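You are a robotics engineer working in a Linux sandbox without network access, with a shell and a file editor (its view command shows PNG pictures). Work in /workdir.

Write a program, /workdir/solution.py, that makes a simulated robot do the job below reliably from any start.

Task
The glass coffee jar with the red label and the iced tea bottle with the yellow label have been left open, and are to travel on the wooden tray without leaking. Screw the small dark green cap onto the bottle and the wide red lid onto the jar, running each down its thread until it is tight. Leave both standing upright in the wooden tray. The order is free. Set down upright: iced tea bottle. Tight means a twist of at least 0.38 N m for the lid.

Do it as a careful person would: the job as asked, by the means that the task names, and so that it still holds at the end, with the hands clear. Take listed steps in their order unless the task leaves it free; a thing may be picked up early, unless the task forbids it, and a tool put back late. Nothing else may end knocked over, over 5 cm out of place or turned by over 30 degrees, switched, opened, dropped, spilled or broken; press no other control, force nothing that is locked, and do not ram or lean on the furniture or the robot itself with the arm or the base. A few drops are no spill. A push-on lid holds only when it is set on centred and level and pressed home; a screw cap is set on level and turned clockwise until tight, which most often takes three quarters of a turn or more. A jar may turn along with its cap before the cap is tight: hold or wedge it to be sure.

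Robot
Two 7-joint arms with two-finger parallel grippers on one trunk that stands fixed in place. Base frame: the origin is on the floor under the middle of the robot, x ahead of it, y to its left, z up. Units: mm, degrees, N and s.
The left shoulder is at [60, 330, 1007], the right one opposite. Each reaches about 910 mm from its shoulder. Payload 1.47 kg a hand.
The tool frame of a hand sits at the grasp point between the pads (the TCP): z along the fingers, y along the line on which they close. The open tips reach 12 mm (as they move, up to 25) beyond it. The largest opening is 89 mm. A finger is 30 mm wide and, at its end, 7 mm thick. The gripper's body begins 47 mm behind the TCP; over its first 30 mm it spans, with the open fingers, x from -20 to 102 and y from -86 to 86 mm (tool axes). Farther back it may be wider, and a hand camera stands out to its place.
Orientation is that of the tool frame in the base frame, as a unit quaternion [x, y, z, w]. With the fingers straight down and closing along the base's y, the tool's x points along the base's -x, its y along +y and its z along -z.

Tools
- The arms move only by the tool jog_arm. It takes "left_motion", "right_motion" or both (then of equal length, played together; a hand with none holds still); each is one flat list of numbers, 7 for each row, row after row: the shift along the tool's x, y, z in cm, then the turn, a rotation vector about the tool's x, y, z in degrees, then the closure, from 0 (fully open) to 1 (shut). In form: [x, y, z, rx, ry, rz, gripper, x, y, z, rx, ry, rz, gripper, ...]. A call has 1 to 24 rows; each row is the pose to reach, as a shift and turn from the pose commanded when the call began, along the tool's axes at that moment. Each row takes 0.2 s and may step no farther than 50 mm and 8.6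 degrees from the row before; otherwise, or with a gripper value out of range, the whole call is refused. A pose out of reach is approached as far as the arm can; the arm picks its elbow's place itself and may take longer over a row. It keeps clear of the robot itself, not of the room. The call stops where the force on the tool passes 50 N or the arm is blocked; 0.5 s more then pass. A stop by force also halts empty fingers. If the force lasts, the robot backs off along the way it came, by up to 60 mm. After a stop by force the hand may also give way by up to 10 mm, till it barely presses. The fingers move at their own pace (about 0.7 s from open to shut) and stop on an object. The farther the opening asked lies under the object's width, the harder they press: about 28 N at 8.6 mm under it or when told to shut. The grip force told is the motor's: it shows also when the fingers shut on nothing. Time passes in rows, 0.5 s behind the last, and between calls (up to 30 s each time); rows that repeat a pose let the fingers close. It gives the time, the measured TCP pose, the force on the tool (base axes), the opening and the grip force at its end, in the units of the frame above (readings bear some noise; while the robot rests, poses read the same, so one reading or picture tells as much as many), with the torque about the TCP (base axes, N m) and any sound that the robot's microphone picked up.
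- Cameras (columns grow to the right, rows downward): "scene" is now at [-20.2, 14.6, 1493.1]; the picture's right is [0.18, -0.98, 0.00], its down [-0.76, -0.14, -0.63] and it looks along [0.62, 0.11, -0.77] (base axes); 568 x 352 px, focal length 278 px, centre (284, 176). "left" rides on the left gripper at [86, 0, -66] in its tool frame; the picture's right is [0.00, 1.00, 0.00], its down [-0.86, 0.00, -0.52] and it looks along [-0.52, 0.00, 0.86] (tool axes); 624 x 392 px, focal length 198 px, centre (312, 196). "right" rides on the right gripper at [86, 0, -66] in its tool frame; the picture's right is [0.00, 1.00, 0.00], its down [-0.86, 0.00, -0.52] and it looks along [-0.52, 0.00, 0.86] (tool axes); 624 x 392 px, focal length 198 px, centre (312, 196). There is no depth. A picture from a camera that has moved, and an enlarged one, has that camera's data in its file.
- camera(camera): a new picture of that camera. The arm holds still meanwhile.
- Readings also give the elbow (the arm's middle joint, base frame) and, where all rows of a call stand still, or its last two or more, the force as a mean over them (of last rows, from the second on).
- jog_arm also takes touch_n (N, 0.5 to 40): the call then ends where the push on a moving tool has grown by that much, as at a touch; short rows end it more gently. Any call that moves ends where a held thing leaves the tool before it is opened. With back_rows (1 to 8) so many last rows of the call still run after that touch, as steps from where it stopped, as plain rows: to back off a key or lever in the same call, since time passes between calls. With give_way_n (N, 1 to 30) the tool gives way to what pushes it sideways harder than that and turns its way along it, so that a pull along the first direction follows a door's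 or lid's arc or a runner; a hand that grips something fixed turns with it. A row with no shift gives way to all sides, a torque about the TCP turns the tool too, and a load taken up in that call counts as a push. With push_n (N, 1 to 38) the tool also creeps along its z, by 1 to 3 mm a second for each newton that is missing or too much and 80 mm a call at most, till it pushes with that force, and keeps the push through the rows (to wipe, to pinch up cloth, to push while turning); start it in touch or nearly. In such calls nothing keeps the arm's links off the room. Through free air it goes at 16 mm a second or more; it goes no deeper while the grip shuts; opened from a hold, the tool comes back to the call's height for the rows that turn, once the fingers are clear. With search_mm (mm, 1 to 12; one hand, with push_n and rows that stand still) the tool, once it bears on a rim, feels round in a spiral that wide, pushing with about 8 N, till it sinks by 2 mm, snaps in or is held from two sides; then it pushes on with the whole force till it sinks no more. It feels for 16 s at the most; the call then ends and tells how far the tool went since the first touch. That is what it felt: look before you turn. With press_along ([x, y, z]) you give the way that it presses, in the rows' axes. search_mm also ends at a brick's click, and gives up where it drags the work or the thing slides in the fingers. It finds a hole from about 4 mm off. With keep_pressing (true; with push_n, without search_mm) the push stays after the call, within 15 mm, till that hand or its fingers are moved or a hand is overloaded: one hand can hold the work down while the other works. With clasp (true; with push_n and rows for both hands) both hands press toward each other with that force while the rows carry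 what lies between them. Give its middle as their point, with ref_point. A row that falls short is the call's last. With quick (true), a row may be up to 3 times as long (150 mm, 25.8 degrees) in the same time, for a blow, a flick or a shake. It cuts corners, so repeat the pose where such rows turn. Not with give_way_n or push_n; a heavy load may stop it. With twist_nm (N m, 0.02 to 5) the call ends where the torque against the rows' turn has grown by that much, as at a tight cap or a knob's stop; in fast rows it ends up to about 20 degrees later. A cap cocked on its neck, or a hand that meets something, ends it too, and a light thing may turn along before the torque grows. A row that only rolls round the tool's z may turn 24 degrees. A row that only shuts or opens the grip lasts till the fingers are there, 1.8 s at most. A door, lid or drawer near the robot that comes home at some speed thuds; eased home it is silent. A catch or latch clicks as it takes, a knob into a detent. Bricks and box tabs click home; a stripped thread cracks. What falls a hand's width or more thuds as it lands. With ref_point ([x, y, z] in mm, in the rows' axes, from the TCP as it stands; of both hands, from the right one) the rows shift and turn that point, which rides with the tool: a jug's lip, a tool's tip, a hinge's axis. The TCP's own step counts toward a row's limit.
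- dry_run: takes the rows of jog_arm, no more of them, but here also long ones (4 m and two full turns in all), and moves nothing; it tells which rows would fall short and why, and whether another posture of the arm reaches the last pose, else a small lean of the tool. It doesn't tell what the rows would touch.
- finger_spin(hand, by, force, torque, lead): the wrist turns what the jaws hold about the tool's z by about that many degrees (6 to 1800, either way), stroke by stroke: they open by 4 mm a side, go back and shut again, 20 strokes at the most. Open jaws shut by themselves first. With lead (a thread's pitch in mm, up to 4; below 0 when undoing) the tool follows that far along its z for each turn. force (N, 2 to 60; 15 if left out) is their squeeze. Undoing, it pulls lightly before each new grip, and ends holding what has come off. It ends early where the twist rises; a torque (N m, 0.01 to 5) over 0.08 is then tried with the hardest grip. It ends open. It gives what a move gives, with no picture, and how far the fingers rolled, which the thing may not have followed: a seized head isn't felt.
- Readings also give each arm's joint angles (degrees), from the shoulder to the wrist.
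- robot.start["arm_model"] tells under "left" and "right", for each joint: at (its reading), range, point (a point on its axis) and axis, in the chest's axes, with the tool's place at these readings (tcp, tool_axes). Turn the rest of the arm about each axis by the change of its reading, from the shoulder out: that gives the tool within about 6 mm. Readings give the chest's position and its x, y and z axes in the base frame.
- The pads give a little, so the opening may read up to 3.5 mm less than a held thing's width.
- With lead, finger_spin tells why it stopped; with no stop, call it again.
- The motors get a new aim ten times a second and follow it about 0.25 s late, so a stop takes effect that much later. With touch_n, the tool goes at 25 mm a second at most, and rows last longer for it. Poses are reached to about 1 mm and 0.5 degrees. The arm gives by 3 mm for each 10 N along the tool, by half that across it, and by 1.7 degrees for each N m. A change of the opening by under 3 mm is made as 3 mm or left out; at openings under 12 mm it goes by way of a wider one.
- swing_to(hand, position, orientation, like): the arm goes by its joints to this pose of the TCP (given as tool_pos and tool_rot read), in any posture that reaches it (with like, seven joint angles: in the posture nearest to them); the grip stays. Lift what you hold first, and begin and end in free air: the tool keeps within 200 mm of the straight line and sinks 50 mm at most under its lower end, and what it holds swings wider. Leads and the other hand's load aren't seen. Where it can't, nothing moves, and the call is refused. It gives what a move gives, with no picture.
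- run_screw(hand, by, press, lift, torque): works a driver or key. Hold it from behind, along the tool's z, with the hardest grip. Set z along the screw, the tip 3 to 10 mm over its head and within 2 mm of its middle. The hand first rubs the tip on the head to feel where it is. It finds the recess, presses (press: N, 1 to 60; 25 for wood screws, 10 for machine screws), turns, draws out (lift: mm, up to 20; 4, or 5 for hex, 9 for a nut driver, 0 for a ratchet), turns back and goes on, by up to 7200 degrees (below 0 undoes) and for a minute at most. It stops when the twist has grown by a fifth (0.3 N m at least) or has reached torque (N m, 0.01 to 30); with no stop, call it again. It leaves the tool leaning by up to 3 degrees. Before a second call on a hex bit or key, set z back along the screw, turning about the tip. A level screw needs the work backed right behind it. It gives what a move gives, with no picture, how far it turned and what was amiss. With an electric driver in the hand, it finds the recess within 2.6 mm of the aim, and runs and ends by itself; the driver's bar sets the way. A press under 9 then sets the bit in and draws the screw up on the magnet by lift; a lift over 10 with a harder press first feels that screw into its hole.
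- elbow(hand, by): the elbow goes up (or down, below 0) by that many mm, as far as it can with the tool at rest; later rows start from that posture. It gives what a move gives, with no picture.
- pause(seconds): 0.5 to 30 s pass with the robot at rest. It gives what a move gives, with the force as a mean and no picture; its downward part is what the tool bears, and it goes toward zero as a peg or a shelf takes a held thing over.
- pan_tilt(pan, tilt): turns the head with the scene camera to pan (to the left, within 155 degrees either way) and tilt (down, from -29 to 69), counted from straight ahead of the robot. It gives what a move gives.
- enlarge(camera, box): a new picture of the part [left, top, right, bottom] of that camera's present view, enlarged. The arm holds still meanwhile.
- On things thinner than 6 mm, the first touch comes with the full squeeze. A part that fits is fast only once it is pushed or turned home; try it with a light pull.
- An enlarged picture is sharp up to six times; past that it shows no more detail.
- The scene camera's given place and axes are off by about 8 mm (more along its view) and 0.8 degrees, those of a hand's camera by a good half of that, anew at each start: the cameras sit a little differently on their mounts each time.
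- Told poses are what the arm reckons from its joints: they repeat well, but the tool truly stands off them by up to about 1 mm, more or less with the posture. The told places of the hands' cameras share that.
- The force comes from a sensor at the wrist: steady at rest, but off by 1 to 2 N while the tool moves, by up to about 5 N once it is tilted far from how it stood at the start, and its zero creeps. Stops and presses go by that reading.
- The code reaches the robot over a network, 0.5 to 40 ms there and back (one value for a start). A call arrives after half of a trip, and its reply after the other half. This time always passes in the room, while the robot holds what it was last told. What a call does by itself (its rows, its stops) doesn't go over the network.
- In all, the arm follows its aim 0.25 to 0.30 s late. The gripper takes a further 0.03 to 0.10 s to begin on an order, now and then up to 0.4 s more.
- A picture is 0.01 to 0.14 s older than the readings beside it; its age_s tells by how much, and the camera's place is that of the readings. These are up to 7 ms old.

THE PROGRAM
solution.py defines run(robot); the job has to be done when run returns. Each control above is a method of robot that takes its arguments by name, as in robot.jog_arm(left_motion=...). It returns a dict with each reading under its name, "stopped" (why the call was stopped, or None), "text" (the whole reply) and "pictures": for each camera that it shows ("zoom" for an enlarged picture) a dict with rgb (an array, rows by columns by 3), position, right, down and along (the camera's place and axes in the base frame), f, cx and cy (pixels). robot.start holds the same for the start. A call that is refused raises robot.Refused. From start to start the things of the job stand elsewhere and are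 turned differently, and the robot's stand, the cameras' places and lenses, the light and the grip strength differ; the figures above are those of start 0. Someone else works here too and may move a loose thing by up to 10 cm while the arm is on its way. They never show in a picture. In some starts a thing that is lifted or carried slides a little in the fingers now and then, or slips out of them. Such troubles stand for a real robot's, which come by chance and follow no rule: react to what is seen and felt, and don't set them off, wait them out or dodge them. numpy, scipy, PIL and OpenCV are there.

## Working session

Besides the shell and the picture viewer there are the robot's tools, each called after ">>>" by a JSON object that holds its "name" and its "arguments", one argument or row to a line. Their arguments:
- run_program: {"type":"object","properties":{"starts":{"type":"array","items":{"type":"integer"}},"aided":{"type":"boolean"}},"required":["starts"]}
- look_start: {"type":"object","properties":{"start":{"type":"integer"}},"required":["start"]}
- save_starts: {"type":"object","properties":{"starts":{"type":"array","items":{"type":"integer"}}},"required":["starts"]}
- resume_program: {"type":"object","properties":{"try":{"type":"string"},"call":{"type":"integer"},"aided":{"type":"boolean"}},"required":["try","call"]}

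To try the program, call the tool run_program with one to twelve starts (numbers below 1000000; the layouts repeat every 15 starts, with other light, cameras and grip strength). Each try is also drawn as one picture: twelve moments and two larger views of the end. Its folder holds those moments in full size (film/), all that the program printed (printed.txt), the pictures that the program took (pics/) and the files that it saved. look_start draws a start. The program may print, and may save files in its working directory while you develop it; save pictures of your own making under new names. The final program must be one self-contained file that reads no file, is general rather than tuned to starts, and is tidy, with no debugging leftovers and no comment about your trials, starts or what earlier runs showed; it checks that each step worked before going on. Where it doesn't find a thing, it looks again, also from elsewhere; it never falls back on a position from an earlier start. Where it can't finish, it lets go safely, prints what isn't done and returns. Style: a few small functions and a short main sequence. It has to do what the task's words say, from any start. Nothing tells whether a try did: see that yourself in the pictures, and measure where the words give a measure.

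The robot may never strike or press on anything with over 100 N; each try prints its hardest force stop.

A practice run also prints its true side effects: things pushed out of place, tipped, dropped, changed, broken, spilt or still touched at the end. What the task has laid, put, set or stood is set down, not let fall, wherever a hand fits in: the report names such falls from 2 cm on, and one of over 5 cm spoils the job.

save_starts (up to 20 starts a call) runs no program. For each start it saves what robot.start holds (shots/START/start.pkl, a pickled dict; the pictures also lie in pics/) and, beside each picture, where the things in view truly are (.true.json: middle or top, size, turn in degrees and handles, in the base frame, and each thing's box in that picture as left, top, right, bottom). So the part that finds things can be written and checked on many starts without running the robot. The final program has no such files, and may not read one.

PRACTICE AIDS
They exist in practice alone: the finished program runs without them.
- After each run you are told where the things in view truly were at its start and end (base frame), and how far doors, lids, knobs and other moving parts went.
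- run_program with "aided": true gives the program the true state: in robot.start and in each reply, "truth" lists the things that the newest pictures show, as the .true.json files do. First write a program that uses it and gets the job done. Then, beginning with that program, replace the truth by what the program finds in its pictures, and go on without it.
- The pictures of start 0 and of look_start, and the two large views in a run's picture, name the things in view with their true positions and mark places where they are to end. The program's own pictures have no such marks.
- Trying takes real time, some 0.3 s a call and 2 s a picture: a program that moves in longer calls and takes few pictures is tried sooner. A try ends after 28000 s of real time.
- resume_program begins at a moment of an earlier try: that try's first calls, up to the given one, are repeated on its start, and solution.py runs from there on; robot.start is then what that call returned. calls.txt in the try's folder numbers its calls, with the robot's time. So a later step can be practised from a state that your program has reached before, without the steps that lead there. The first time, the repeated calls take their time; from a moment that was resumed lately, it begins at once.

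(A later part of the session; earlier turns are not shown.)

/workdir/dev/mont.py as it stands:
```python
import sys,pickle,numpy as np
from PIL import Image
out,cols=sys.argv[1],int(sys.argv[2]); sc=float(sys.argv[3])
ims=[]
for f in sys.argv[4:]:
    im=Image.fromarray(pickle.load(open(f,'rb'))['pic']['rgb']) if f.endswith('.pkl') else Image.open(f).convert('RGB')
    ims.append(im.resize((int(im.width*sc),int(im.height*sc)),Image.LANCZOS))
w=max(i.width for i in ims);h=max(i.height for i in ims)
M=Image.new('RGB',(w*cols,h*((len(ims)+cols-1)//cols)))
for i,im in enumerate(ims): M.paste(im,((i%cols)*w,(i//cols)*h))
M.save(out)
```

View /workdir/runs/011_start1/film.png

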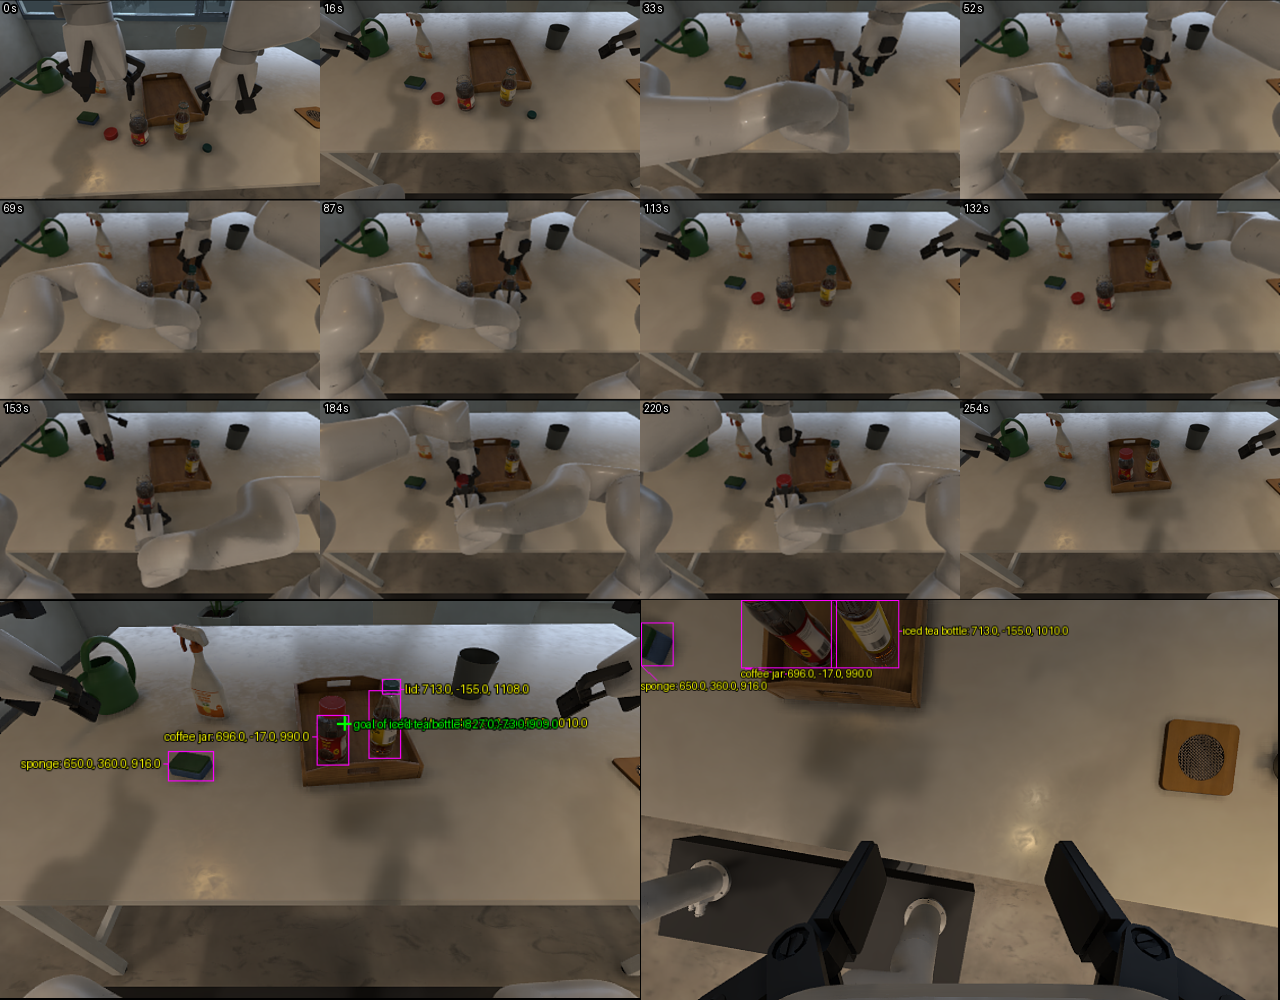

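>>> {"name": "run_program", "arguments": {
  "starts": [0,2,3,4,5,6,7,8,9,10,11,12],
  "aided": true
}}

```text
start 0: the program ran to its end; ended at 247 s after 206 calls; force stops 0; side effects: none; picture: runs/012_start0/film.png
truly, at the start (base frame, mm): iced tea bottle middle [549.0, -119.0, 1001.0], turned 117.0 degrees; coffee jar middle [544.0, 20.0, 981.0], turned 59.0 degrees; tray top [780.0, -50.0, 909.0], turned -90.0 degrees; lid middle [460.0, 170.0, 913.0], turned -90.0 degrees; lid middle [490.0, -270.0, 907.0], turned -90.0 degrees
truly, at the end (base frame, mm): iced tea bottle middle [731.0, -134.0, 1010.0], turned 109.0 degrees; coffee jar middle [730.0, 35.0, 990.0], turned 67.0 degrees; tray top [780.0, -50.0, 909.0], turned -90.0 degrees; lid middle [731.0, -134.0, 1108.0], turned 32.0 degrees
truly, parts that move: spray bottle trigger turns from 0 (shut) to 20 (open) degrees: -0 at the start, -0 to -0 on the way, -0 at the end
[-12.4 -39.9  -2.2 114.7  10.4  77.9 -24.3]
[ -4.6 -40.6  -6.4 115.1   6.1  77.1 -20.3]
 pick [ 490. -270.  907.] 7.943471810590411 66.86399481210847
   held lift [-0.1 -0.2 19.5] tilt 0 gap 40.0
   held up [-0.6  0.7 18.9] tilt 1 gap 40.0
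 hold [ 549. -119. 1001.] 7.441837376851922 33.45521597515288
   q [  48.3   28.    28.6  111.7 -105.3   93.7  135.6] [ 159.9  180.1 1244.2]
   gap 62.4 [  41.8   31.4   23.3  105.1 -112.8   83.6  133.6]
   held over [ 0.4  0.4 19.2] tilt 1 gap 40.0
   held near [-0.6 -0.1 18.8] tilt 0 gap 40.0
   seat 0.09999999999990905
   turn 80 -0.7 0.06
   turn 80 -1.2 0.05
   turn 80 -1.5 0.04
   turn 11 -1.5 -0.17
   tight [0.19, 0.22, 0.25, 0.28, 0.36, 0.35, 0.39, 0.73] 117.0
 carry gap 40.4 [  7.3 -18.9  15.6 133.7  13.   19.6  -9.8]
    clift [   3.2    1.4 -101.5] 1 40.4 [ 0.4  0.2 -4.5] [  6.  -20.3  14.9 120.6  10.8  34.6  -7.7]
    over [   3.6    1.1 -101.2] 0 40.4 [-0.1  0.6 -4.4] [ 3.  12.9 15.2 85.7 -5.8 36.6  3.5]
    stopped in row 8 (right hand): the force on the tool changed by as much as was asked; the commanded pose now lies on the row's line, as far along as the tool got [ 0.37408918  0.18397525 -0.14264069]
 pick [460. 170. 913.] -21.80140948635181 56.794937768959585
   held lift [0.1 0.8 9.6] tilt 0 gap 65.6
   held up [ 0.3  0.5 10. ] tilt 1 gap 65.6
 hold [544.  20. 981.] 0.8722153265077779 165.31770935351258
   q [  36.6    4.8   29.4  140.9 -112.3   78.   147. ] [ 101.  -267.9 1295. ]
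   gap 79.6 [  30.3   13.5   23.1  129.5 -123.8   71.5  145.8]
   held over [ 0.3  0.3 10.7] tilt 0 gap 65.6
   held near [0.4 0.3 9.9] tilt 1 gap 65.6
   seat 0.10000000000005116
   turn 80 -0.9 0.03
   turn 80 -0.9 0.07
   turn 80 -1.3 0.06
   turn 7 -0.9 -0.21
   tight [0.21, 0.24, 0.28, 0.49, 0.49, 0.62] 59.0
 carry gap 64.4 [ 29.3  -7.6   3.5 131.4   2.1  11.1  -1.8]
    clift [  3.7  -2.5 -76.6] 0 64.4 [-0.2 -0.3 -5. ] [ 28.4 -11.7   4.1 121.1   1.2  25.6  -0.4]
    over [  4.4  -2.  -76.9] 0 64.4 [ 0.3 -0.4 -5.1] [23.7 20.   0.1 82.7 -0.4 32.6  0.3]
    stopped in row 8 (left hand): the force on the tool changed by as much as was asked; the commanded pose now lies on the row's line, as far along as the tool got [ 0.28386471 -0.70751131  0.35735931]

start 2: the program ran to its end; ended at 265 s after 215 calls; force stops 0; side effects: none; picture: runs/012_start2/film.png
truly, at the start (base frame, mm): iced tea bottle middle [407.0, -137.0, 1001.0], turned -142.0 degrees; coffee jar middle [393.0, 90.0, 981.0], turned 41.0 degrees; tray top [754.0, -10.0, 909.0], turned 112.0 degrees; lid middle [408.0, 220.0, 913.0], turned -90.0 degrees; lid middle [440.0, -220.0, 907.0], turned -90.0 degrees
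truly, at the end (base frame, mm): iced tea bottle middle [742.0, -108.0, 1010.0], turned -153.0 degrees; coffee jar middle [678.0, 51.0, 990.0], turned 52.0 degrees; tray top [754.0, -10.0, 909.0], turned 112.0 degrees; sponge middle [650.0, 360.0, 916.0]; spray bottle trigger middle [800.0, 395.0, 1125.0], turned to -0.0 degrees (shut 0.0, open 20.0)
truly, parts that move: spray bottle trigger turns from 0 (shut) to 20 (open) degrees: -0 at the start, -0 to -0 on the way, -0 at the end
[ 21.3 -44.4 -18.3 114.9 -10.3  77.7  -6.1]
[-12.1 -40.1  -2.5 115.   10.5  77.6 -24.2]
 pick [ 440. -220.  907.] -63.855661219716524 21.00023236135287
   held lift [ 0.2  0.5 19.2] tilt 0 gap 40.0
   held up [ 0.   0.7 20. ] tilt 0 gap 40.0
 hold [ 407. -137. 1001.] -18.386149165878813 85.2382039115682
   q [  37.8    1.7   47.   143.7 -110.2   77.6  146.8] [  71.   273.  1298.9]
   gap 63.1 [  32.1   12.2   39.7  132.9 -124.5   73.6  144.8]
   held over [ 0.4  0.2 19.4] tilt 0 gap 40.0
   held near [ 0.3  0.5 19.3] tilt 0 gap 40.0
   seat -0.20000000000004547
   turn 80 -1.3 0.03
   turn 80 -2.9 0.03
   turn 80 -4.0 0.03
   turn 11 -4.3 -0.14
   tight [0.2, 0.22, 0.23, 0.27, 0.32, 0.34, 0.35, 0.9] -141.0
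 carry gap 40.0 [  7.4 -51.2  18.8 152.4  31.3  34.7 -23.3]
    clift [   4.6    1.  -102.1] 0 40.0 [ 0.3 -0.1 -4.3] [  2.8 -50.3  17.1 138.3  26.9  47.5 -20.2]
    over [   5.1    0.6 -102.1] 0 40.0 [ 0.2  0.  -3.8] [ -4.1  18.4  27.6  79.9 -14.2  38.8   8. ]
    stopped in row 8 (right hand): the force on the tool changed by as much as was asked; the commanded pose now lies on the row's line, as far along as the tool got [-0.07762817  0.08680279  0.65735931]
 pick [408. 220. 913.] 52.45867371151682 45.78757829179503
   held lift [0.1 0.6 9.8] tilt 0 gap 65.7
   held up [0.2 0.4 8.5] tilt 0 gap 65.7
 hold [393.  90. 981.] 16.590608768148883 318.5278566250769
   q [  28.5   -9.    57.9  150.7 -103.5   72.6  149. ] [  22.8 -299.9 1301.1]
   gap 79.2 [  20.8    4.7   50.7  141.6 -121.5   72.8  148.1]
   held over [0.4 0.5 8.5] tilt 0 gap 65.7
   held near [0.1 0.3 9.1] tilt 0 gap 65.7
   seat -0.8000000000000398
   turn 80 -1.5 0.04
   turn 80 -1.6 0.05
   turn 80 -2.1 0.05
   turn 8 -2.4 -0.22
   tight [0.22, 0.34, 0.41, 0.47, 0.55, 0.62] 41.0
 carry gap 65.7 [ 26.9 -44.2  10.2 158.7  18.1  20.4 -12.8]
    clift [  3.9  -1.6 -76.4] 1 65.7 [-0.2  0.2 -5.4] [ 23.8 -46.2   9.6 145.6  14.7  35.8 -10.9]
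    over [  4.9  -0.4 -76.8] 1 65.7 [-0.1  0.3 -5.5] [13.8  8.4 11.5 98.5 -3.8 28.2  2.3]
    stopped in row 7 (left hand): the force on the tool changed by as much as was asked; the commanded pose now lies on the row's line, as far along as the tool got [0.33777814 0.19355607 0.05735931]

start 3: the program ran to its end; ended at 260 s after 212 calls; force stops 0; side effects: none; picture: runs/012_start3/film.png
truly, at the start (base frame, mm): iced tea bottle middle [431.0, -19.0, 1001.0], turned 23.0 degrees; coffee jar middle [572.0, 181.0, 981.0], turned 102.0 degrees; tray top [787.0, 50.0, 909.0], turned -90.0 degrees; lid middle [390.0, -170.0, 907.0], turned -90.0 degrees
truly, at the end (base frame, mm): iced tea bottle middle [740.0, -33.0, 1010.0], turned 7.0 degrees; coffee jar middle [735.0, 136.0, 990.0], turned 102.0 degrees; tray top [787.0, 50.0, 909.0], turned -90.0 degrees; sponge middle [600.0, 410.0, 916.0]
truly, parts that move: spray bottle trigger turns from 0 (shut) to 20 (open) degrees: -0 at the start, -0 to -0 on the way, -0 at the end
[ -2.7 -40.7  -7.3 115.1   5.   76.9 -19.5]
[-12.3 -40.2  -2.4 115.1  10.8  77.4 -24.6]
 pick [ 390. -170.  907.] 25.866356794094518 67.2402689564807
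   held lift [-0.6 -0.2 18.9] tilt 0 gap 40.3
   held up [-0.9  0.2 18.9] tilt 0 gap 40.3
 hold [ 431.  -19. 1001.] -8.249840164675824 145.740099888241
   q [ 26.5 -15.6  54.7 154.7 -98.2  69.9 148.8] [  -4.1  314.1 1297. ]
   gap 63.1 [  16.5   -2.3   47.4  146.3 -118.9   69.7  150.7]
   held over [-1.   0.  19.1] tilt 0 gap 40.3
   held near [-1.  -0.1 19.1] tilt 1 gap 40.3
   seat -0.10000000000002274
   turn 80 -1.0 0.04
   turn 80 -1.8 0.03
   turn 80 -2.6 0.04
   turn 11 -2.3 -0.13
   tight [0.2, 0.21, 0.24, 0.31, 0.32, 0.35, 0.35, 0.67] 23.0
 carry gap 39.9 [ 19.2 -30.1  19.9 141.   23.9  23.8 -17.5]
    clift [   4.3    3.  -102.7] 0 39.9 [-0.1  0.5 -4.3] [ 16.5 -31.3  18.6 128.2  19.9  37.9 -14.3]
    over [   4.     1.2 -101.8] 0 39.9 [-0.1  0.3 -4.4] [ 10.5  23.1  17.6  71.9 -10.9  41.3   5.6]
    stopped in row 8 (right hand): the force on the tool changed by as much as was asked; the commanded pose now lies on the row's line, as far along as the tool got [-0.50965753  0.29270063  0.55735931]
 pick [467. 270. 913.] 101.6138508341212 50.28803836772852
   held lift [-0.3  0.1  9. ] tilt 0 gap 65.7
   held up [ 0.6 -0.4  9.4] tilt 0 gap 65.7
 hold [572. 181. 981.] 9.943992413232031 180.56359877550844
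   q [  48.8   22.6   19.5  117.  -120.    73.5  140.4] [ 150.9 -198.9 1258. ]
   gap 79.4 [  43.8   32.6   15.8  101.1 -126.3   64.9  137.5]
   held over [ 0.2 -0.5  9.3] tilt 0 gap 65.7
   held near [ 0.2 -0.2  9.2] tilt 0 gap 65.7
   seat -0.40000000000006253
   turn 80 -1.4 0.03
   turn 80 -2.1 0.05
   turn 80 -2.8 0.03
   turn 7 -2.8 -0.16
   tight [0.21, 0.18, 0.31, 0.42, 0.53, 0.61] 102.0
 carry gap 64.2 [ -1.5 -16.1  18.6 138.5  16.1  12.2 -11.9]
    clift [  3.4  -1.1 -76.5] 0 64.2 [ 0.1 -0.1 -5.5] [ -3.  -20.6  17.5 128.1  13.6  27.1  -9.6]
    over [  3.   -0.4 -76.2] 1 64.2 [ 0.  -0.2 -5.2] [-2.2 15.1 20.9 90.6 -9.4 30.6  5.5]
    stopped in row 8 (left hand): the force on the tool changed by as much as was asked; the commanded pose now lies on the row's line, as far along as the tool got [-0.72264806 -0.17268972  0.35735931]

start 4: the program ran to its end; ended at 260 s after 218 calls; force stops 0; side effects: none; picture: runs/012_start4/film.png
truly, at the start (base frame, mm): iced tea bottle middle [463.0, -23.0, 1001.0], turned -148.0 degrees; coffee jar middle [549.0, 164.0, 981.0], turned -111.0 degrees; tray top [806.0, 38.0, 909.0], turned -93.0 degrees; lid middle [490.0, -220.0, 907.0], turned -90.0 degrees; lid middle [452.0, 220.0, 913.0], turned -90.0 degrees
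truly, at the end (base frame, mm): iced tea bottle middle [752.0, -42.0, 1010.0], turned -163.0 degrees; coffee jar middle [760.0, 127.0, 990.0], turned -109.0 degrees; tray top [806.0, 38.0, 909.0], turned -93.0 degrees; sponge middle [700.0, 360.0, 916.0]
truly, parts that move: spray bottle trigger turns from 0 (shut) to 20 (open) degrees: -0 at the start, -0 to -0 on the way, -0 at the end
[ -0.4 -41.1  -8.6 115.3   3.7  76.7 -18.2]
[-17.7 -39.8   0.2 114.6  13.8  78.7 -27.3]
 pick [ 490. -220.  907.] 14.349332042947134 91.93445944519792
   held lift [ 0.4  0.  19.2] tilt 0 gap 40.5
   held up [-0.3  0.  18.9] tilt 1 gap 40.5
 hold [ 463.  -23. 1001.] -6.216107311915081 103.3750215403341
   q [  30.8   -7.6   45.7  150.8 -103.9   74.6  148.5] [  38.8  299.  1302. ]
   gap 62.3 [  23.     3.2   37.9  141.7 -121.    71.4  148.8]
   held over [ 0.5  0.1 19.3] tilt 0 gap 40.5
   held near [-0.4 -0.4 19. ] tilt 1 gap 40.5
   seat 0.09999999999990905
   turn 80 -0.6 0.04
   turn 80 -1.7 0.05
   turn 80 -3.1 0.02
   turn 12 -2.2 -0.15
   tight [0.16, 0.22, 0.26, 0.3, 0.32, 0.33, 0.34, 0.76] -148.0
 carry gap 40.0 [ 17.6 -24.9  19.1 137.6  19.4  21.8 -14.5]
    clift [   3.4    3.4 -101.6] 0 40.0 [ 0.2  0.2 -4.2] [ 14.  -26.7  19.2 125.1  18.   36.  -13. ]
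    over [   3.9    1.5 -102.4] 0 40.0 [-0.2  0.3 -3.8] [ 10.4  25.9  17.3  67.7 -11.5  42.8   5.7]
    stopped in row 8 (right hand): the force on the tool changed by as much as was asked; the commanded pose now lies on the row's line, as far along as the tool got [0.30351265 0.43678148 0.85735931]
 pick [452. 220. 913.] 134.32522992499045 32.32572067855193
   held lift [0.2 0.1 9.8] tilt 0 gap 65.1
   held up [ 0.1  0.4 10. ] tilt 0 gap 65.1
 hold [549. 164. 981.] 10.29143074973841 200.9877186507883
  short right [ 453.7  138.2 1182.6] [ 450.60882311  146.13449383 1180.           10.29143075    0.        ] [ 4.470e+01  1.000e-01  2.100e+01  1.156e+02 -1.064e+02  5.930e+01
  1.209e+02]
   q [  48.1   19.2   22.4  122.5 -119.3   75.4  141.7] [ 140.1 -211.1 1268.1]
   gap 79.6 [  42.6   28.1   18.   108.4 -126.5   67.2  139.4]
   held over [ 1.  -0.3 10.2] tilt 0 gap 65.1
   held near [ 0.9 -0.3 10.4] tilt 0 gap 65.1
   seat -0.09999999999999432
   turn 80 -0.8 0.07
   turn 80 -1.5 0.06
   turn 80 -1.7 0.04
   turn 7 -1.3 -0.18
   tight [0.24, 0.34, 0.38, 0.34, 0.57] -111.0
 carry gap 64.9 [ -3.6 -20.6  23.8 141.5  24.7  13.1 -18.3]
    clift [  4.4  -1.8 -76.6] 1 64.9 [ 0.2  0.1 -5. ] [ -6.1 -24.9  22.1 130.7  20.7  28.6 -14.9]
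    over [  5.   -1.3 -76.4] 1 64.9 [-0.4  0.5 -5.7] [ -7.5  21.8  29.4  83.3 -18.4  33.1  10.6]
    stopped in row 8 (left hand): the force on the tool changed by as much as was asked; the commanded pose now lies on the row's line, as far along as the tool got [ 0.15731449 -0.4356082   0.75735931]

start 5: the program crashed; ended at 109 s after 84 calls; force stops 0; side effects: none; picture: runs/012_start5/film.png
truly, at the start (base frame, mm): iced tea bottle middle [557.0, -110.0, 1001.0], turned -147.0 degrees; coffee jar middle [529.0, 20.0, 981.0], turned -174.0 degrees; tray top [817.0, -90.0, 909.0], turned -91.0 degrees; lid middle [543.0, 170.0, 913.0], turned -90.0 degrees; lid middle [440.0, -270.0, 907.0], turned -90.0 degrees; sponge middle [650.0, 310.0, 916.0]
truly, at the end (base frame, mm): iced tea bottle middle [557.0, -111.0, 1001.0], turned -148.0 degrees; coffee jar middle [529.0, 20.0, 981.0], turned -174.0 degrees; tray top [817.0, -90.0, 909.0], turned -91.0 degrees; lid middle [557.0, -111.0, 1099.0], turned 64.0 degrees; lid middle [543.0, 170.0, 913.0], turned -90.0 degrees; wooden tray middle [817.0, -90.0, 931.0], turned -91.0 degrees
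[  4.7 -41.6 -10.9 115.4   0.3  76.5 -15.6]
[ -8.8 -40.3  -4.4 115.    8.6  77.5 -23.1]
 pick [ 440. -270.  907.] 8.972626614896393 96.01961449805012
   held lift [ 0.3 -0.2 19.2] tilt 0 gap 39.9
   held up [ 0.4  0.4 18.8] tilt 0 gap 39.9
 hold [ 557. -110. 1001.] 33.481152424690954 32.631218187033085
  short left [ 478.9 -154.9 1181.8] [ 473.59326621 -165.16626468 1180.           33.48115242    0.        ] [  57.5   42.8   28.7   62.7 -104.3  115.2  102.6]
  short left [ 466.6 -175.7  999.1] [ 473.59326621 -165.16626468 1000.           33.48115242    0.        ] [  59.9   59.2   28.6   61.7 -102.2  118.5  118.3]
   q [  59.9   59.2   28.6   61.7 -102.2  118.5  118.3] [ 176.    78.8 1118. ]
   gap 63.8 [  48.1   51.1   26.1   74.7 -102.3  108.2  122.5]
   held over [ 0.4 -0.6 19.4] tilt 0 gap 39.9
   held near [ 0.4  0.2 18.8] tilt 0 gap 39.9
   seat -0.3000000000000682
   turn 80 -1.3 0.05
   turn 80 -1.9 0.03
   turn 80 -2.6 0.05
   turn 11 -2.4 -0.12
   tight [0.17, 0.22, 0.26, 0.29, 0.34, 0.36, 0.35, 0.76] -148.0
Traceback (most recent call last):
  File "solution.py", line 199, in run
    screw(job, top, holder, c, depth, t)
    ~~~~~^^^^^^^^^^^^^^^^^^^^^^^^^^^^^^^
  File "solution.py", line 156, in screw
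    holder.move(holder.pos + 200 * UP)
    ~~~~~~~~~~~^^^^^^^^^^^^^^^^^^^^^^^
  File "solution.py", line 48, in move
    raise Trouble(stop)
<run_path>.Trouble: stopped in row 1 (left hand): the arm was blocked (forearm on something outside); the commanded pose is now the measured one

start 6: the program crashed; ended at 34 s after 27 calls; force stops 1, the hardest at 57 N; side effects: iced tea/cap is still touched; picture: runs/012_start6/film.png
truly, at the start (base frame, mm): iced tea bottle middle [528.0, -80.0, 1001.0], turned 95.0 degrees; coffee jar middle [541.0, 41.0, 981.0], turned -170.0 degrees; tray top [798.0, 0.0, 909.0], turned -90.0 degrees; lid middle [440.0, -220.0, 907.0], turned -90.0 degrees
truly, at the end (base frame, mm): iced tea bottle middle [528.0, -80.0, 1001.0], turned 95.0 degrees; coffee jar middle [541.0, 41.0, 981.0], turned -170.0 degrees; tray top [798.0, 0.0, 909.0], turned -90.0 degrees; lid middle [449.0, -251.0, 1154.0], turned -93.0 degrees; lid middle [478.0, 220.0, 913.0], turned -90.0 degrees
[ -5.3 -40.4  -6.  114.8   6.5  77.4 -20.8]
[ -8.3 -39.9  -4.3 114.6   8.   77.7 -22. ]
 pick [ 440. -220.  907.] 16.14433878028348 62.631072612188305
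   held lift [-1.1  0.7 18.7] tilt 0 gap 40.5
   held up [-1.3 -0.1 18.9] tilt 0 gap 40.5
 hold [ 528.  -80. 1001.] 33.779423626230084 34.35205844742447
Traceback (most recent call last):
  File "solution.py", line 198, in run
    c = hold(job, holder, t)
  File "solution.py", line 116, in hold
    hand.move(at(c, 280) - 100 * a, az); hand.look(t + 'vhigh')
    ~~~~~~~~~^^^^^^^^^^^^^^^^^^^^^^^^^^
  File "solution.py", line 48, in move
    raise Trouble(stop)
<run_path>.Trouble: stopped in row 8 (left hand): the force on the tool passed its limit at 57 N (the readings are from after the stop) (hand on the other arm); the commanded pose is now the measured one

start 7: the program ran to its end; ended at 255 s after 212 calls; force stops 0; side effects: none; picture: runs/012_start7/film.png
truly, at the start (base frame, mm): iced tea bottle middle [433.0, -85.0, 1001.0], turned 45.0 degrees; coffee jar middle [431.0, 145.0, 981.0], turned -3.0 degrees; tray top [793.0, -4.0, 909.0], turned 180.0 degrees; lid middle [440.0, 266.0, 913.0], turned -90.0 degrees; lid middle [440.0, -220.0, 907.0], turned -90.0 degrees
truly, at the end (base frame, mm): iced tea bottle middle [670.0, -73.0, 1010.0], turned 32.0 degrees; coffee jar middle [668.0, 66.0, 990.0], turned 0.0 degrees; tray top [793.0, -4.0, 909.0], turned 180.0 degrees; sponge middle [650.0, 360.0, 916.0]; lid middle [670.0, -73.0, 1108.0], turned -28.0 degrees
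truly, parts that move: spray bottle trigger turns from 0 (shut) to 20 (open) degrees: -0 at the start, -0 to -0 on the way, -0 at the end
[  6.8 -41.5 -12.  114.9  -0.7  76.9 -14.5]
[ -8.2 -40.2  -4.6 114.9   8.4  77.4 -22.4]
 pick [ 440. -220.  907.] 46.144338780283476 47.613327791227164
   held lift [ 0.9  0.3 19. ] tilt 1 gap 40.3
   held up [ 0.4  0.3 19.3] tilt 0 gap 40.3
 hold [ 433.  -85. 1001.] -13.050949067418081 95.73224813967812
   q [  34.8   -2.7   46.5  147.2 -107.1   76.6  147.7] [  57.  286. 1301.]
   gap 63.2 [  27.9    7.4   39.   137.7 -123.    72.2  147. ]
   held over [ 0.4  0.5 19.4] tilt 1 gap 39.9
   held near [ 0.3  0.  18.8] tilt 1 gap 39.9
   seat -0.3000000000000682
   turn 80 -1.2 0.03
   turn 80 -2.0 0.04
   turn 80 -2.6 0.04
   turn 12 -2.6 -0.18
   tight [0.17, 0.2, 0.26, 0.29, 0.33, 0.34, 0.35, 0.6] 45.0
 carry gap 39.9 [ 22.1 -37.4  10.6 147.2  16.9  25.4 -12.7]
    clift [   4.3    1.4 -101.7] 0 39.9 [ 0.3  0.  -4.3] [ 19.2 -38.2  10.9 133.7  13.4  39.4  -9.7]
    over [   4.7    2.2 -101.2] 0 39.9 [ 0.  -0.1 -3.9] [10.8  5.  12.6 95.5 -1.8 34.5  0.9]
    stopped in row 8 (right hand): the force on the tool changed by as much as was asked; the commanded pose now lies on the row's line, as far along as the tool got [ 0.10998644  0.24681695 -0.34264069]
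 pick [440. 266. 913.] 80.4399035191137 45.13283354956863
   held lift [0.1 0.9 9.6] tilt 1 gap 65.5
   held up [0.5 0.1 9.4] tilt 1 gap 65.5
 hold [431. 145. 981.] 17.008290533498545 232.99640621371788
   q [  42.2    6.4   40.   139.9 -112.9   79.5  146.1] [  91.2 -256.  1294. ]
   gap 77.9 [  36.3   15.4   33.3  128.7 -125.6   72.7  144.4]
   held over [0.1 0.6 9.6] tilt 0 gap 65.5
   held near [0.3 0.3 9.4] tilt 1 gap 65.5
   seat 0.1999999999999602
   turn 80 -0.7 0.06
   turn 80 -2.1 0.07
   turn 80 -2.4 0.04
   turn 7 -2.3 -0.2
   tight [0.24, 0.34, 0.42, 0.52, 0.59] -2.0
 carry gap 65.5 [ 19.6 -43.    7.9 158.2  13.5  19.7  -9.3]
    clift [  4.   -2.2 -77.9] 0 65.5 [ 0.3 -0.2 -4.7] [ 17.7 -45.2   7.1 145.6  11.1  34.6  -8.4]
    over [  3.9  -1.4 -78.1] 0 65.5 [-0.5 -0.1 -5.4] [ 11.7   5.8  12.2 102.2  -2.7  27.    1.7]
    stopped in row 8 (left hand): the force on the tool changed by as much as was asked; the commanded pose now lies on the row's line, as far along as the tool got [0.09145876 0.10986725 1.35735931]

start 8: the program ran to its end; ended at 266 s after 220 calls; force stops 0; side effects: none; picture: runs/012_start8/film.png
truly, at the start (base frame, mm): iced tea bottle middle [528.0, -81.0, 1001.0], turned -159.0 degrees; coffee jar middle [440.0, 151.0, 981.0], turned -141.0 degrees; tray top [760.0, 41.0, 909.0], turned -90.0 degrees; lid middle [440.0, -220.0, 907.0], turned -90.0 degrees; lid middle [440.0, 261.0, 913.0], turned -90.0 degrees
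truly, at the end (base frame, mm): iced tea bottle middle [710.0, -44.0, 1010.0], turned -164.0 degrees; coffee jar middle [711.0, 125.0, 990.0], turned -133.0 degrees; tray top [760.0, 41.0, 909.0], turned -90.0 degrees; sponge middle [650.0, 360.0, 916.0]; lid middle [711.0, 125.0, 1063.0], turned -18.0 degrees
truly, parts that move: spray bottle trigger turns from 0 (shut) to 20 (open) degrees: -0 at the start, -0 to -0 on the way, -0 at the end
[ -7.4 -40.5  -4.9 115.2   7.5  77.1 -21.4]
[ -9.5 -40.   -3.8 114.6   8.8  78.  -22.9]
 pick [ 440. -220.  907.] 16.14433878028348 61.631486261787444
   held lift [ 0.  -0.7 19.1] tilt 1 gap 40.5
   held up [ 0.4 -0.7 19.9] tilt 0 gap 40.5
 hold [ 528.  -81. 1001.] -6.28976878469873 92.99084721746001
   q [  41.1    7.9   28.4  136.4 -114.3   76.9  145.3] [ 108.   255.  1290.9]
   gap 63.6 [  35.3   16.7   22.6  124.5 -125.2   69.9  144.1]
   held over [-0.1 -1.  18.8] tilt 0 gap 40.5
   held near [-0.2 -1.7 19. ] tilt 1 gap 40.5
   seat -0.3000000000000682
   turn 80 -1.0 0.03
   turn 80 -1.4 0.03
   turn 80 -1.9 0.03
   turn 12 -1.8 -0.11
   tight [0.2, 0.24, 0.27, 0.32, 0.35, 0.36, 0.51] -159.0
 carry gap 40.5 [ 10.8 -19.6  16.7 134.   13.7  20.2  -9.8]
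    clift [   2.9    2.8 -101.6] 0 40.5 [ 0.1 -0.6 -4.1] [  9.5 -21.3  15.9 121.3  11.4  34.7  -7.9]
    over [   3.7    3.8 -101.1] 0 40.5 [ 0.1 -0.2 -4.2] [ 9.3 16.  17.4 81.8 -7.8 37.8  4.4]
    stopped in row 8 (right hand): the force on the tool changed by as much as was asked; the commanded pose now lies on the row's line, as far along as the tool got [-0.21568004  0.10647544 -0.24264069]
 pick [440. 261. 913.] 89.70842258600209 35.70321642054019
   held lift [-0.4 -0.2  9.5] tilt 0 gap 64.8
   held up [-0.3  0.1  9.8] tilt 1 gap 64.8
 hold [440. 151. 981.] 16.690530999634852 246.49405204866622
   q [  43.1    7.3   37.7  138.6 -114.3   78.3  145.9] [  94.8 -253.  1292. ]
   gap 78.9 [  37.7   16.8   31.4  126.8 -126.2   72.4  144. ]
   held over [ 0.3 -0.3 10.1] tilt 0 gap 64.8
   held near [-0.   0.2 10.5] tilt 1 gap 64.8
   seat -0.09999999999988063
   turn 80 -1.0 0.07
   turn 80 -1.6 0.06
   turn 80 -2.0 0.06
   turn 8 -1.1 -0.21
   tight [0.28, 0.29, 0.36, 0.53, 0.52, 0.62] -141.0
 carry gap 64.8 [ 17.2 -41.7   9.2 157.7  16.8  18.7 -12.8]
    clift [  3.   -1.1 -76.7] 1 64.8 [ 0.3  0.  -4.8] [ 14.1 -43.8   9.  144.5  13.7  34.4 -10.2]
    over [  3.5  -1.  -77.1] 1 64.8 [ 0.2  0.1 -5.2] [ 5.9  9.5 12.3 96.9 -4.2 29.1  2.8]
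    stopped in row 7 (left hand): the force on the tool changed by as much as was asked; the commanded pose now lies on the row's line, as far along as the tool got [ 0.14851842 -0.56866015  0.25735931]

start 9: the program ran to its end; ended at 267 s after 220 calls; force stops 0; side effects: none; picture: runs/012_start9/film.png
truly, at the start (base frame, mm): iced tea bottle middle [370.0, -149.0, 1001.0], turned 47.0 degrees; coffee jar middle [443.0, -20.0, 981.0], turned 115.0 degrees; tray top [760.0, -92.0, 909.0], turned -90.0 degrees; lid middle [440.0, 128.0, 913.0], turned -90.0 degrees; lid middle [440.0, -270.0, 907.0], turned -90.0 degrees; sponge middle [650.0, 310.0, 916.0]
truly, at the end (base frame, mm): iced tea bottle middle [712.0, -176.0, 1010.0], turned 30.0 degrees; coffee jar middle [708.0, -6.0, 990.0], turned 126.0 degrees; tray top [760.0, -92.0, 909.0], turned -90.0 degrees; lid middle [712.0, -176.0, 1108.0], turned 1.0 degrees; sponge middle [650.0, 310.0, 916.0]
truly, parts that move: spray bottle trigger turns from 0 (shut) to 20 (open) degrees: -0 at the start, -0 to -0 on the way, -0 at the end
[ -4.6 -40.5  -6.1 114.9   5.9  77.2 -20.3]
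[  9.2 -42.1 -13.  115.1  -2.4  76.8 -13.1]
 pick [ 440. -270.  907.] -1.0273733851036067 47.095438068813024
   held lift [ 0.3  0.4 19.4] tilt 0 gap 40.5
   held up [ 0.4 -0.1 19.3] tilt 1 gap 40.5
 hold [ 370. -149. 1001.] -22.089797691625627 42.89040870317423
   q [  34.9   -1.2   54.2  145.7 -109.2   76.1  147.7] [  56.   281.  1300.9]
   gap 63.3 [  29.3   11.2   46.6  135.4 -124.9   74.3  145.5]
   held over [ 0.  -0.2 19.1] tilt 0 gap 40.5
   held near [-0.1 -0.3 19.7] tilt 0 gap 40.5
   seat 0.2999999999999545
   turn 80 -0.8 0.04
   turn 80 -1.7 0.03
   turn 80 -2.8 0.02
   turn 12 -2.9 -0.17
   tight [0.2, 0.24, 0.27, 0.33, 0.37, 0.36, 0.45, 0.36, 0.46, 0.65] 47.0
 carry gap 40.5 [ 24.6 -59.2   4.9 158.2   8.6  36.2  -6.5]
    clift [   4.3    3.3 -101.8] 0 40.5 [ 0.4 -0.5 -4.4] [ 23.6 -55.9   3.8 143.    7.5  48.   -6. ]
    over [   5.6    2.8 -101.5] 1 40.5 [ 0.  -0.1 -3.8] [12.9  6.3  0.2 93.7  0.1 34.9  0.3]
    stopped in row 8 (right hand): the force on the tool changed by as much as was asked; the commanded pose now lies on the row's line, as far along as the tool got [-0.26989124  0.07067072 -0.44264069]
 pick [440. 128. 913.] -37.99417126631943 49.78320413288533
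   held lift [-0.  -0.6  9.7] tilt 1 gap 64.8
   held up [-0.1 -0.2  9.7] tilt 0 gap 64.8
 hold [443. -20. 981.] 3.9866902958364108 238.08110121939848
   q [ 22.  -20.3  56.8 157.3 -95.4  67.1 149.3] [ -25.9 -317.  1292.2]
   gap 78.3 [  10.1   -5.5   50.7  149.1 -117.    68.8  151.9]
   held over [ 1.5 -0.5  9.6] tilt 1 gap 64.8
   held near [ 1.  -0.   9.7] tilt 0 gap 64.8
   seat 19.700000000000074
   turn 80 -0.1 0.06
   turn 80 -0.2 0.07
   turn 80 -0.6 0.05
   turn 61 -1.2 -0.08
   tight [0.24, 0.26, 0.38, 0.25, 0.37, 0.46, 0.56] 115.0
 carry gap 64.8 [ 39.2 -18.6   3.6 141.9   4.   11.5  -2.9]
    clift [  3.4  -2.1 -76.6] 0 64.8 [ 0.  -0.1 -5.6] [ 38.4 -22.8   3.7 131.3   3.5  26.5  -2.6]
    over [  3.5  -1.5 -75.7] 1 64.8 [-0.3 -0.6 -5.1] [29.6 19.9 -2.5 83.1  1.7 31.9 -1.3]
    stopped in row 8 (left hand): the force on the tool changed by as much as was asked; the commanded pose now lies on the row's line, as far along as the tool got [ 0.36773659 -0.15042585  0.55735931]

start 10: the program ran to its end; ended at 271 s after 226 calls; force stops 0; side effects: none; picture: runs/012_start10/film.png
truly, at the start (base frame, mm): iced tea bottle middle [479.0, -190.0, 1001.0], turned -16.0 degrees; coffee jar middle [463.0, 72.0, 981.0], turned -157.0 degrees; tray top [806.0, -114.0, 909.0], turned 18.0 degrees; lid middle [452.0, 170.0, 913.0], turned -90.0 degrees; lid middle [390.0, -270.0, 907.0], turned -90.0 degrees; sponge middle [600.0, 310.0, 916.0]
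truly, at the end (base frame, mm): iced tea bottle middle [708.0, -219.0, 1010.0], turned -26.0 degrees; coffee jar middle [462.0, 79.0, 981.0], turned -159.0 degrees; tray top [806.0, -114.0, 909.0], turned 18.0 degrees; lid middle [708.0, -219.0, 1108.0], turned 134.0 degrees; sponge middle [600.0, 310.0, 916.0]
truly, parts that move: spray bottle trigger turns from 0 (shut) to 20 (open) degrees: -0 at the start, -0 to -0 on the way, -0 at the end
[ -8.2 -40.5  -4.6 115.2   8.1  77.1 -22.1]
[ 13.  -42.4 -14.9 114.8  -4.6  77.2 -11. ]
 pick [ 390. -270.  907.] -119.69515353123397 45.951099327481984
   held lift [ 0.3  0.4 19.9] tilt 0 gap 40.0
   held up [ 0.4  0.8 20.2] tilt 0 gap 40.0
 hold [ 479. -190. 1001.] -16.139201762890174 120.59339561005609
   q [  48.3   15.3   29.1  128.2 -118.    77.7  142.8] [ 122.   221.9 1278. ]
   gap 63.2 [  43.2   24.3   24.1  114.8 -127.1   69.7  140.6]
   held over [ 0.6 -1.  19.7] tilt 0 gap 40.0
   held near [ 0.5 -0.  19.8] tilt 0 gap 40.0
   seat -1.1368683772161603e-13
   turn 80 -1.1 0.04
   turn 79 -1.7 0.03
   turn 80 -2.1 0.03
   turn 12 -2.3 -0.15
   tight [0.2, 0.23, 0.25, 0.33, 0.34, 0.35, 0.44, 1.02] -16.0
 carry gap 40.0 [  7.9 -38.4  10.1 148.1  15.6  24.9 -11.6]
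    clift [   2.6    1.1 -102.7] 1 40.0 [ 0.  -0.2 -4.2] [  5.2 -38.4  10.  133.9  12.4  39.7  -8.8]
    over [   4.     1.2 -102.6] 0 40.0 [-0.1  0.2 -3.7] [-1.5  4.5 11.8 96.  -1.6 34.4  1. ]
    stopped in row 7 (right hand): the force on the tool changed by as much as was asked; the commanded pose now lies on the row's line, as far along as the tool got [-0.06428181  0.13484361  0.95735931]
 pick [452. 170. 913.] 97.79652146794261 24.145710941199255
   held lift [-0.7 -0.   8.9] tilt 0 gap 65.5
   held up [-0.1  0.2  9.1] tilt 1 gap 65.5
 hold [463.  72. 981.] 9.928825155228438 289.4608327644579
   q [  36.9    0.3   40.4  145.4 -108.9   77.5  147.5] [  72.9 -278.1 1300.1]
   gap 77.2 [  30.5    9.8   33.3  135.1 -122.8   72.9  146.6]
   held over [0.4 0.7 9.1] tilt 0 gap 65.5
   held near [ 0.7 -0.3  9.9] tilt 0 gap 65.5
   seat 19.69999999999996
   turn 80 19.9 0.03
   turn 4 20.8 -0.33
   tight [0.02, 0.26, 0.48, 0.45, 0.43, 0.17, 0.13, 0.01, -0.02, 0.01, 0.03, 0.23, 0.46, 0.49, 0.29, 0.18, 0.07, 0.02, 0.01, 0.01, 0.1, 0.25, 0.43, 0.54, 0.41, 0.1, 0.05, -0.01, 0.03, 0.01] -156.0
 carry gap 64.5 [ -0.4 -32.1  34.  146.1  46.1  20.2 -33.6]
  MOVED coffee jar [462.  74. 981.] -> [462.  79. 982.] between c_cat and c_clift
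    clift [   3.     2.4 -161.4] 0 64.5 [ 0.1 -0.2 -0.1] [ -5.2 -36.7  31.1 135.1  37.3  35.6 -26.8]
    over [-200.6  163.7 -160.9] 0 64.5 [ 0.  -0.2 -0.1] [ -2.7  28.2  49.2  80.5 -35.   37.2  19.5]
    None [  0.3059891   -0.08071582 -10.34264069]

start 11: the program ran to its end; ended at 263 s after 209 calls; force stops 0; side effects: none; picture: runs/012_start11/film.png
truly, at the start (base frame, mm): iced tea bottle middle [414.0, -124.0, 1001.0], turned 57.0 degrees; coffee jar middle [384.0, 34.0, 981.0], turned -19.0 degrees; tray top [736.0, -43.0, 909.0], turned -83.0 degrees; lid middle [390.0, -270.0, 907.0], turned -90.0 degrees; lid middle [454.0, 170.0, 913.0], turned -90.0 degrees
truly, at the end (base frame, mm): iced tea bottle middle [697.0, -134.0, 1010.0], turned 41.0 degrees; coffee jar middle [678.0, 37.0, 990.0], turned -3.0 degrees; tray top [736.0, -43.0, 909.0], turned -83.0 degrees; sponge middle [600.0, 310.0, 916.0]; lid middle [697.0, -134.0, 1108.0], turned 17.0 degrees
truly, parts that move: spray bottle trigger turns from 0 (shut) to 20 (open) degrees: -0 at the start, -0 to -0 on the way, -0 at the end
[-12.2 -40.   -2.5 114.8  10.6  77.8 -24.8]
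[ -6.9 -40.5  -5.1 115.1   7.5  77.1 -21.7]
 pick [ 390. -270.  907.] 10.304846468766033 46.53840972660953
   held lift [ 0.1 -0.2 19.2] tilt 1 gap 40.0
   held up [-0.9 -0.4 19.2] tilt 0 gap 40.0
 hold [ 414. -124. 1001.] 2.944813938903316 39.475047207806526
   q [ 46.2  26.   48.5 121.7 -99.6 107.7 139.1] [ 142.  188. 1255.]
   gap 62.9 [  36.4   25.8   44.5  120.  -108.2   97.2  136.3]
   held over [-0.8 -0.1 19. ] tilt 1 gap 40.0
   held near [-0.3  0.3 20. ] tilt 0 gap 40.0
   seat -0.10000000000002274
   turn 80 -0.9 0.03
   turn 80 -1.6 0.04
   turn 80 -2.3 0.02
   turn 11 -2.5 -0.19
   tight [0.21, 0.24, 0.28, 0.33, 0.35, 0.37, 0.48, 0.59] 57.0
 carry gap 40.0 [ 15.8 -47.   13.3 152.2  21.5  30.  -15.6]
    clift [   3.1    2.1 -101.2] 0 40.0 [ 0.4  0.3 -4.3] [ 12.1 -46.3  12.3 137.7  19.   43.9 -14.2]
    over [   4.5    1.2 -100.4] 0 40.0 [ 0.1  0.2 -4.2] [ 0.9  6.5 17.5 93.7 -3.9 35.   2.2]
    stopped in row 8 (right hand): the force on the tool changed by as much as was asked; the commanded pose now lies on the row's line, as far along as the tool got [ 0.13010858 -0.21172845 -0.74264069]
 pick [454. 170. 913.] 7.898353369096771 49.52702059995417
   held lift [-0.7 -0.8  9.5] tilt 0 gap 65.1
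   held up [-0.3 -0.1  9.5] tilt 0 gap 65.1
 hold [384.  34. 981.] 13.327404241726569 276.09721929640585
   q [ 21.7 -29.4  66.1 157.7 -90.9  58.1 149.7] [ -74.1 -332.  1273.1]
   gap 79.5 [   1.8  -11.3   68.1  149.4 -114.2   63.8  154.1]
   held over [ 0.5 -0.3 10.2] tilt 0 gap 65.1
   held near [-0.4  0.3  9.6] tilt 0 gap 65.1
   seat -0.100000000000108
   turn 80 -1.1 0.06
   turn 80 -1.8 0.03
   turn 80 -2.8 0.07
   turn 8 -2.8 -0.19
   tight [0.18, 0.25, 0.4, 0.43, 0.52, 0.62] -19.0
 carry gap 65.5 [ 36.8 -36.6   6.5 154.7  10.9  16.9  -7.8]
    clift [  4.2  -1.6 -76.5] 1 65.5 [ 0.3  0.2 -5.3] [ 34.5 -39.7   6.9 142.5   8.7  32.1  -6.4]
    over [  3.7  -0.7 -76.8] 0 65.5 [ 0.   0.6 -4.7] [23.7  9.8  2.  96.7 -0.4 28.8  0. ]
    stopped in row 8 (left hand): the force on the tool changed by as much as was asked; the commanded pose now lies on the row's line, as far along as the tool got [ 0.62225713 -0.22288701  0.05735931]

start 12: the program ran to its end; ended at 263 s after 212 calls; force stops 0; side effects: none; picture: runs/012_start12/film.png
truly, at the start (base frame, mm): iced tea bottle middle [408.0, -42.0, 1001.0], turned -116.0 degrees; coffee jar middle [525.0, 193.0, 981.0], turned -3.0 degrees; tray top [743.0, 92.0, 909.0], turned -92.0 degrees; lid middle [397.0, 270.0, 913.0], turned -90.0 degrees; lid middle [440.0, -170.0, 907.0], turned -90.0 degrees
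truly, at the end (base frame, mm): iced tea bottle middle [692.0, 10.0, 1010.0], turned -129.0 degrees; coffee jar middle [697.0, 179.0, 990.0], turned 1.0 degrees; tray top [743.0, 92.0, 909.0], turned -92.0 degrees; lid middle [697.0, 179.0, 1063.0], turned 35.0 degrees; spray bottle trigger middle [789.0, 445.0, 1125.0], turned to -0.0 degrees (shut 0.0, open 20.0); sponge middle [650.0, 410.0, 916.0]
truly, parts that move: spray bottle trigger turns from 0 (shut) to 20 (open) degrees: -0 at the start, -0 to -0 on the way, -0 at the end
[ 10.9 -42.4 -13.7 115.1  -3.7  77.  -11.6]
[-12.1 -40.   -2.4 114.8  10.5  77.8 -24. ]
 pick [ 440. -170.  907.] 52.833654177917545 46.98158513086517
   held lift [-1.2 -0.1 20.1] tilt 0 gap 40.3
   held up [-1.  -0.4 18.8] tilt 0 gap 40.3
 hold [ 408.  -42. 1001.] -11.909152432996379 158.58657365736198
   q [ 24.3 -18.7  59.7 154.9 -98.   66.2 149.3] [ -21.   317.  1293.1]
   gap 61.7 [  12.9   -2.7   54.8  146.3 -118.6   69.3  150.8]
   held over [-0.4  0.1 19.3] tilt 0 gap 40.3
   held near [-0.6 -0.  19. ] tilt 0 gap 40.3
   seat 8.099999999999909
   turn 80 -1.0 0.04
   turn 80 -2.3 0.02
   turn 80 -2.7 0.03
   turn 35 -2.6 -0.13
   tight [0.18, 0.22, 0.26, 0.3, 0.34, 0.34, 0.31, 0.73] -115.0
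 carry gap 40.0 [ 25.5 -36.   13.3 145.7  19.1  25.7 -14.2]
    clift [   4.3    2.9 -101.9] 0 40.0 [ 0.1  0.  -4.3] [ 23.  -36.8  12.6 132.6  15.8  39.2 -11.8]
    over [   4.1    2.9 -101.9] 1 40.0 [-0.6  0.3 -3.8] [16.3 16.9 14.6 80.3 -7.2 38.   4. ]
    stopped in row 8 (right hand): the force on the tool changed by as much as was asked; the commanded pose now lies on the row's line, as far along as the tool got [-0.42529752  0.24479583  0.25735931]
 pick [397. 270. 913.] 19.904753043901685 50.87099633066174
   held lift [-0.4 -0.3 10.2] tilt 0 gap 65.7
   held up [-0.5 -0.4  9.7] tilt 1 gap 65.7
 hold [525. 193. 981.] 13.359661591489115 156.84289803205405
   q [  48.8   19.8   24.1  122.  -119.9   75.8  141.7] [ 139.1 -206.9 1266.1]
   gap 77.2 [  43.9   29.2   19.9  107.2 -127.1   67.4  138.9]
   held over [ 0.8 -0.5 10.7] tilt 0 gap 64.8
   held near [ 0.8 -1.  10.8] tilt 0 gap 64.8
   seat 0.29999999999998295
   turn 80 -0.7 0.06
   turn 80 -1.1 0.06
   turn 80 -1.8 0.06
   turn 22 -1.8 -0.15
   tight [0.26, 0.34, 0.39, 0.47, 0.54, 0.57] -2.0
 carry gap 64.8 [ 10.  -26.1   7.1 147.6   7.9  13.4  -5.8]
    clift [  5.1  -1.4 -77.3] 1 64.8 [ 0.4  0.3 -5.1] [  9.4 -29.6   6.1 136.    7.2  28.7  -5. ]
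    over [  4.7   0.4 -77.4] 0 64.8 [ 0.4  0.3 -5.1] [  5.7   3.9   7.9 104.1  -1.5  27.1   0.8]
    stopped in row 8 (left hand): the force on the tool changed by as much as was asked; the commanded pose now lies on the row's line, as far along as the tool got [-0.36856676  0.0610092   1.45735931]
```

```bash
cd /workdir; ls runs/012_start5/film; tail -4 runs/012_start5/calls.txt; python3 - <<'E'
import pickle,glob
for f in sorted(glob.glob('runs/012_start5/d*.pkl'))[-2:]:
    r=pickle.load(open(f,'rb'))['reply']; print(f,[r[k] for k in ('left_tool_pos','left_joint angles','left_elbow','right_tool_pos','right_elbow')])
E
python3 dev/mont.py v.png 2 1.2 $(ls runs/012_start5/film/* | tail -3) $(ls runs/012_start6/film/* | tail -3)
```

```text
00_0s.png
01_15s.png
02_18s.png
03_31s.png
04_44s.png
05_55s.png
06_61s.png
07_73s.png
08_85s.png
09_96s.png
10_101s.png
11_109s.png
81 104.8 s jog_arm
82 106.4 s jog_arm
83 106.4 s camera
84 108.5 s jog_armTraceback (most recent call last):
  File "<stdin>", line 3, in <module>
KeyError: 'left_tool_pos'
```

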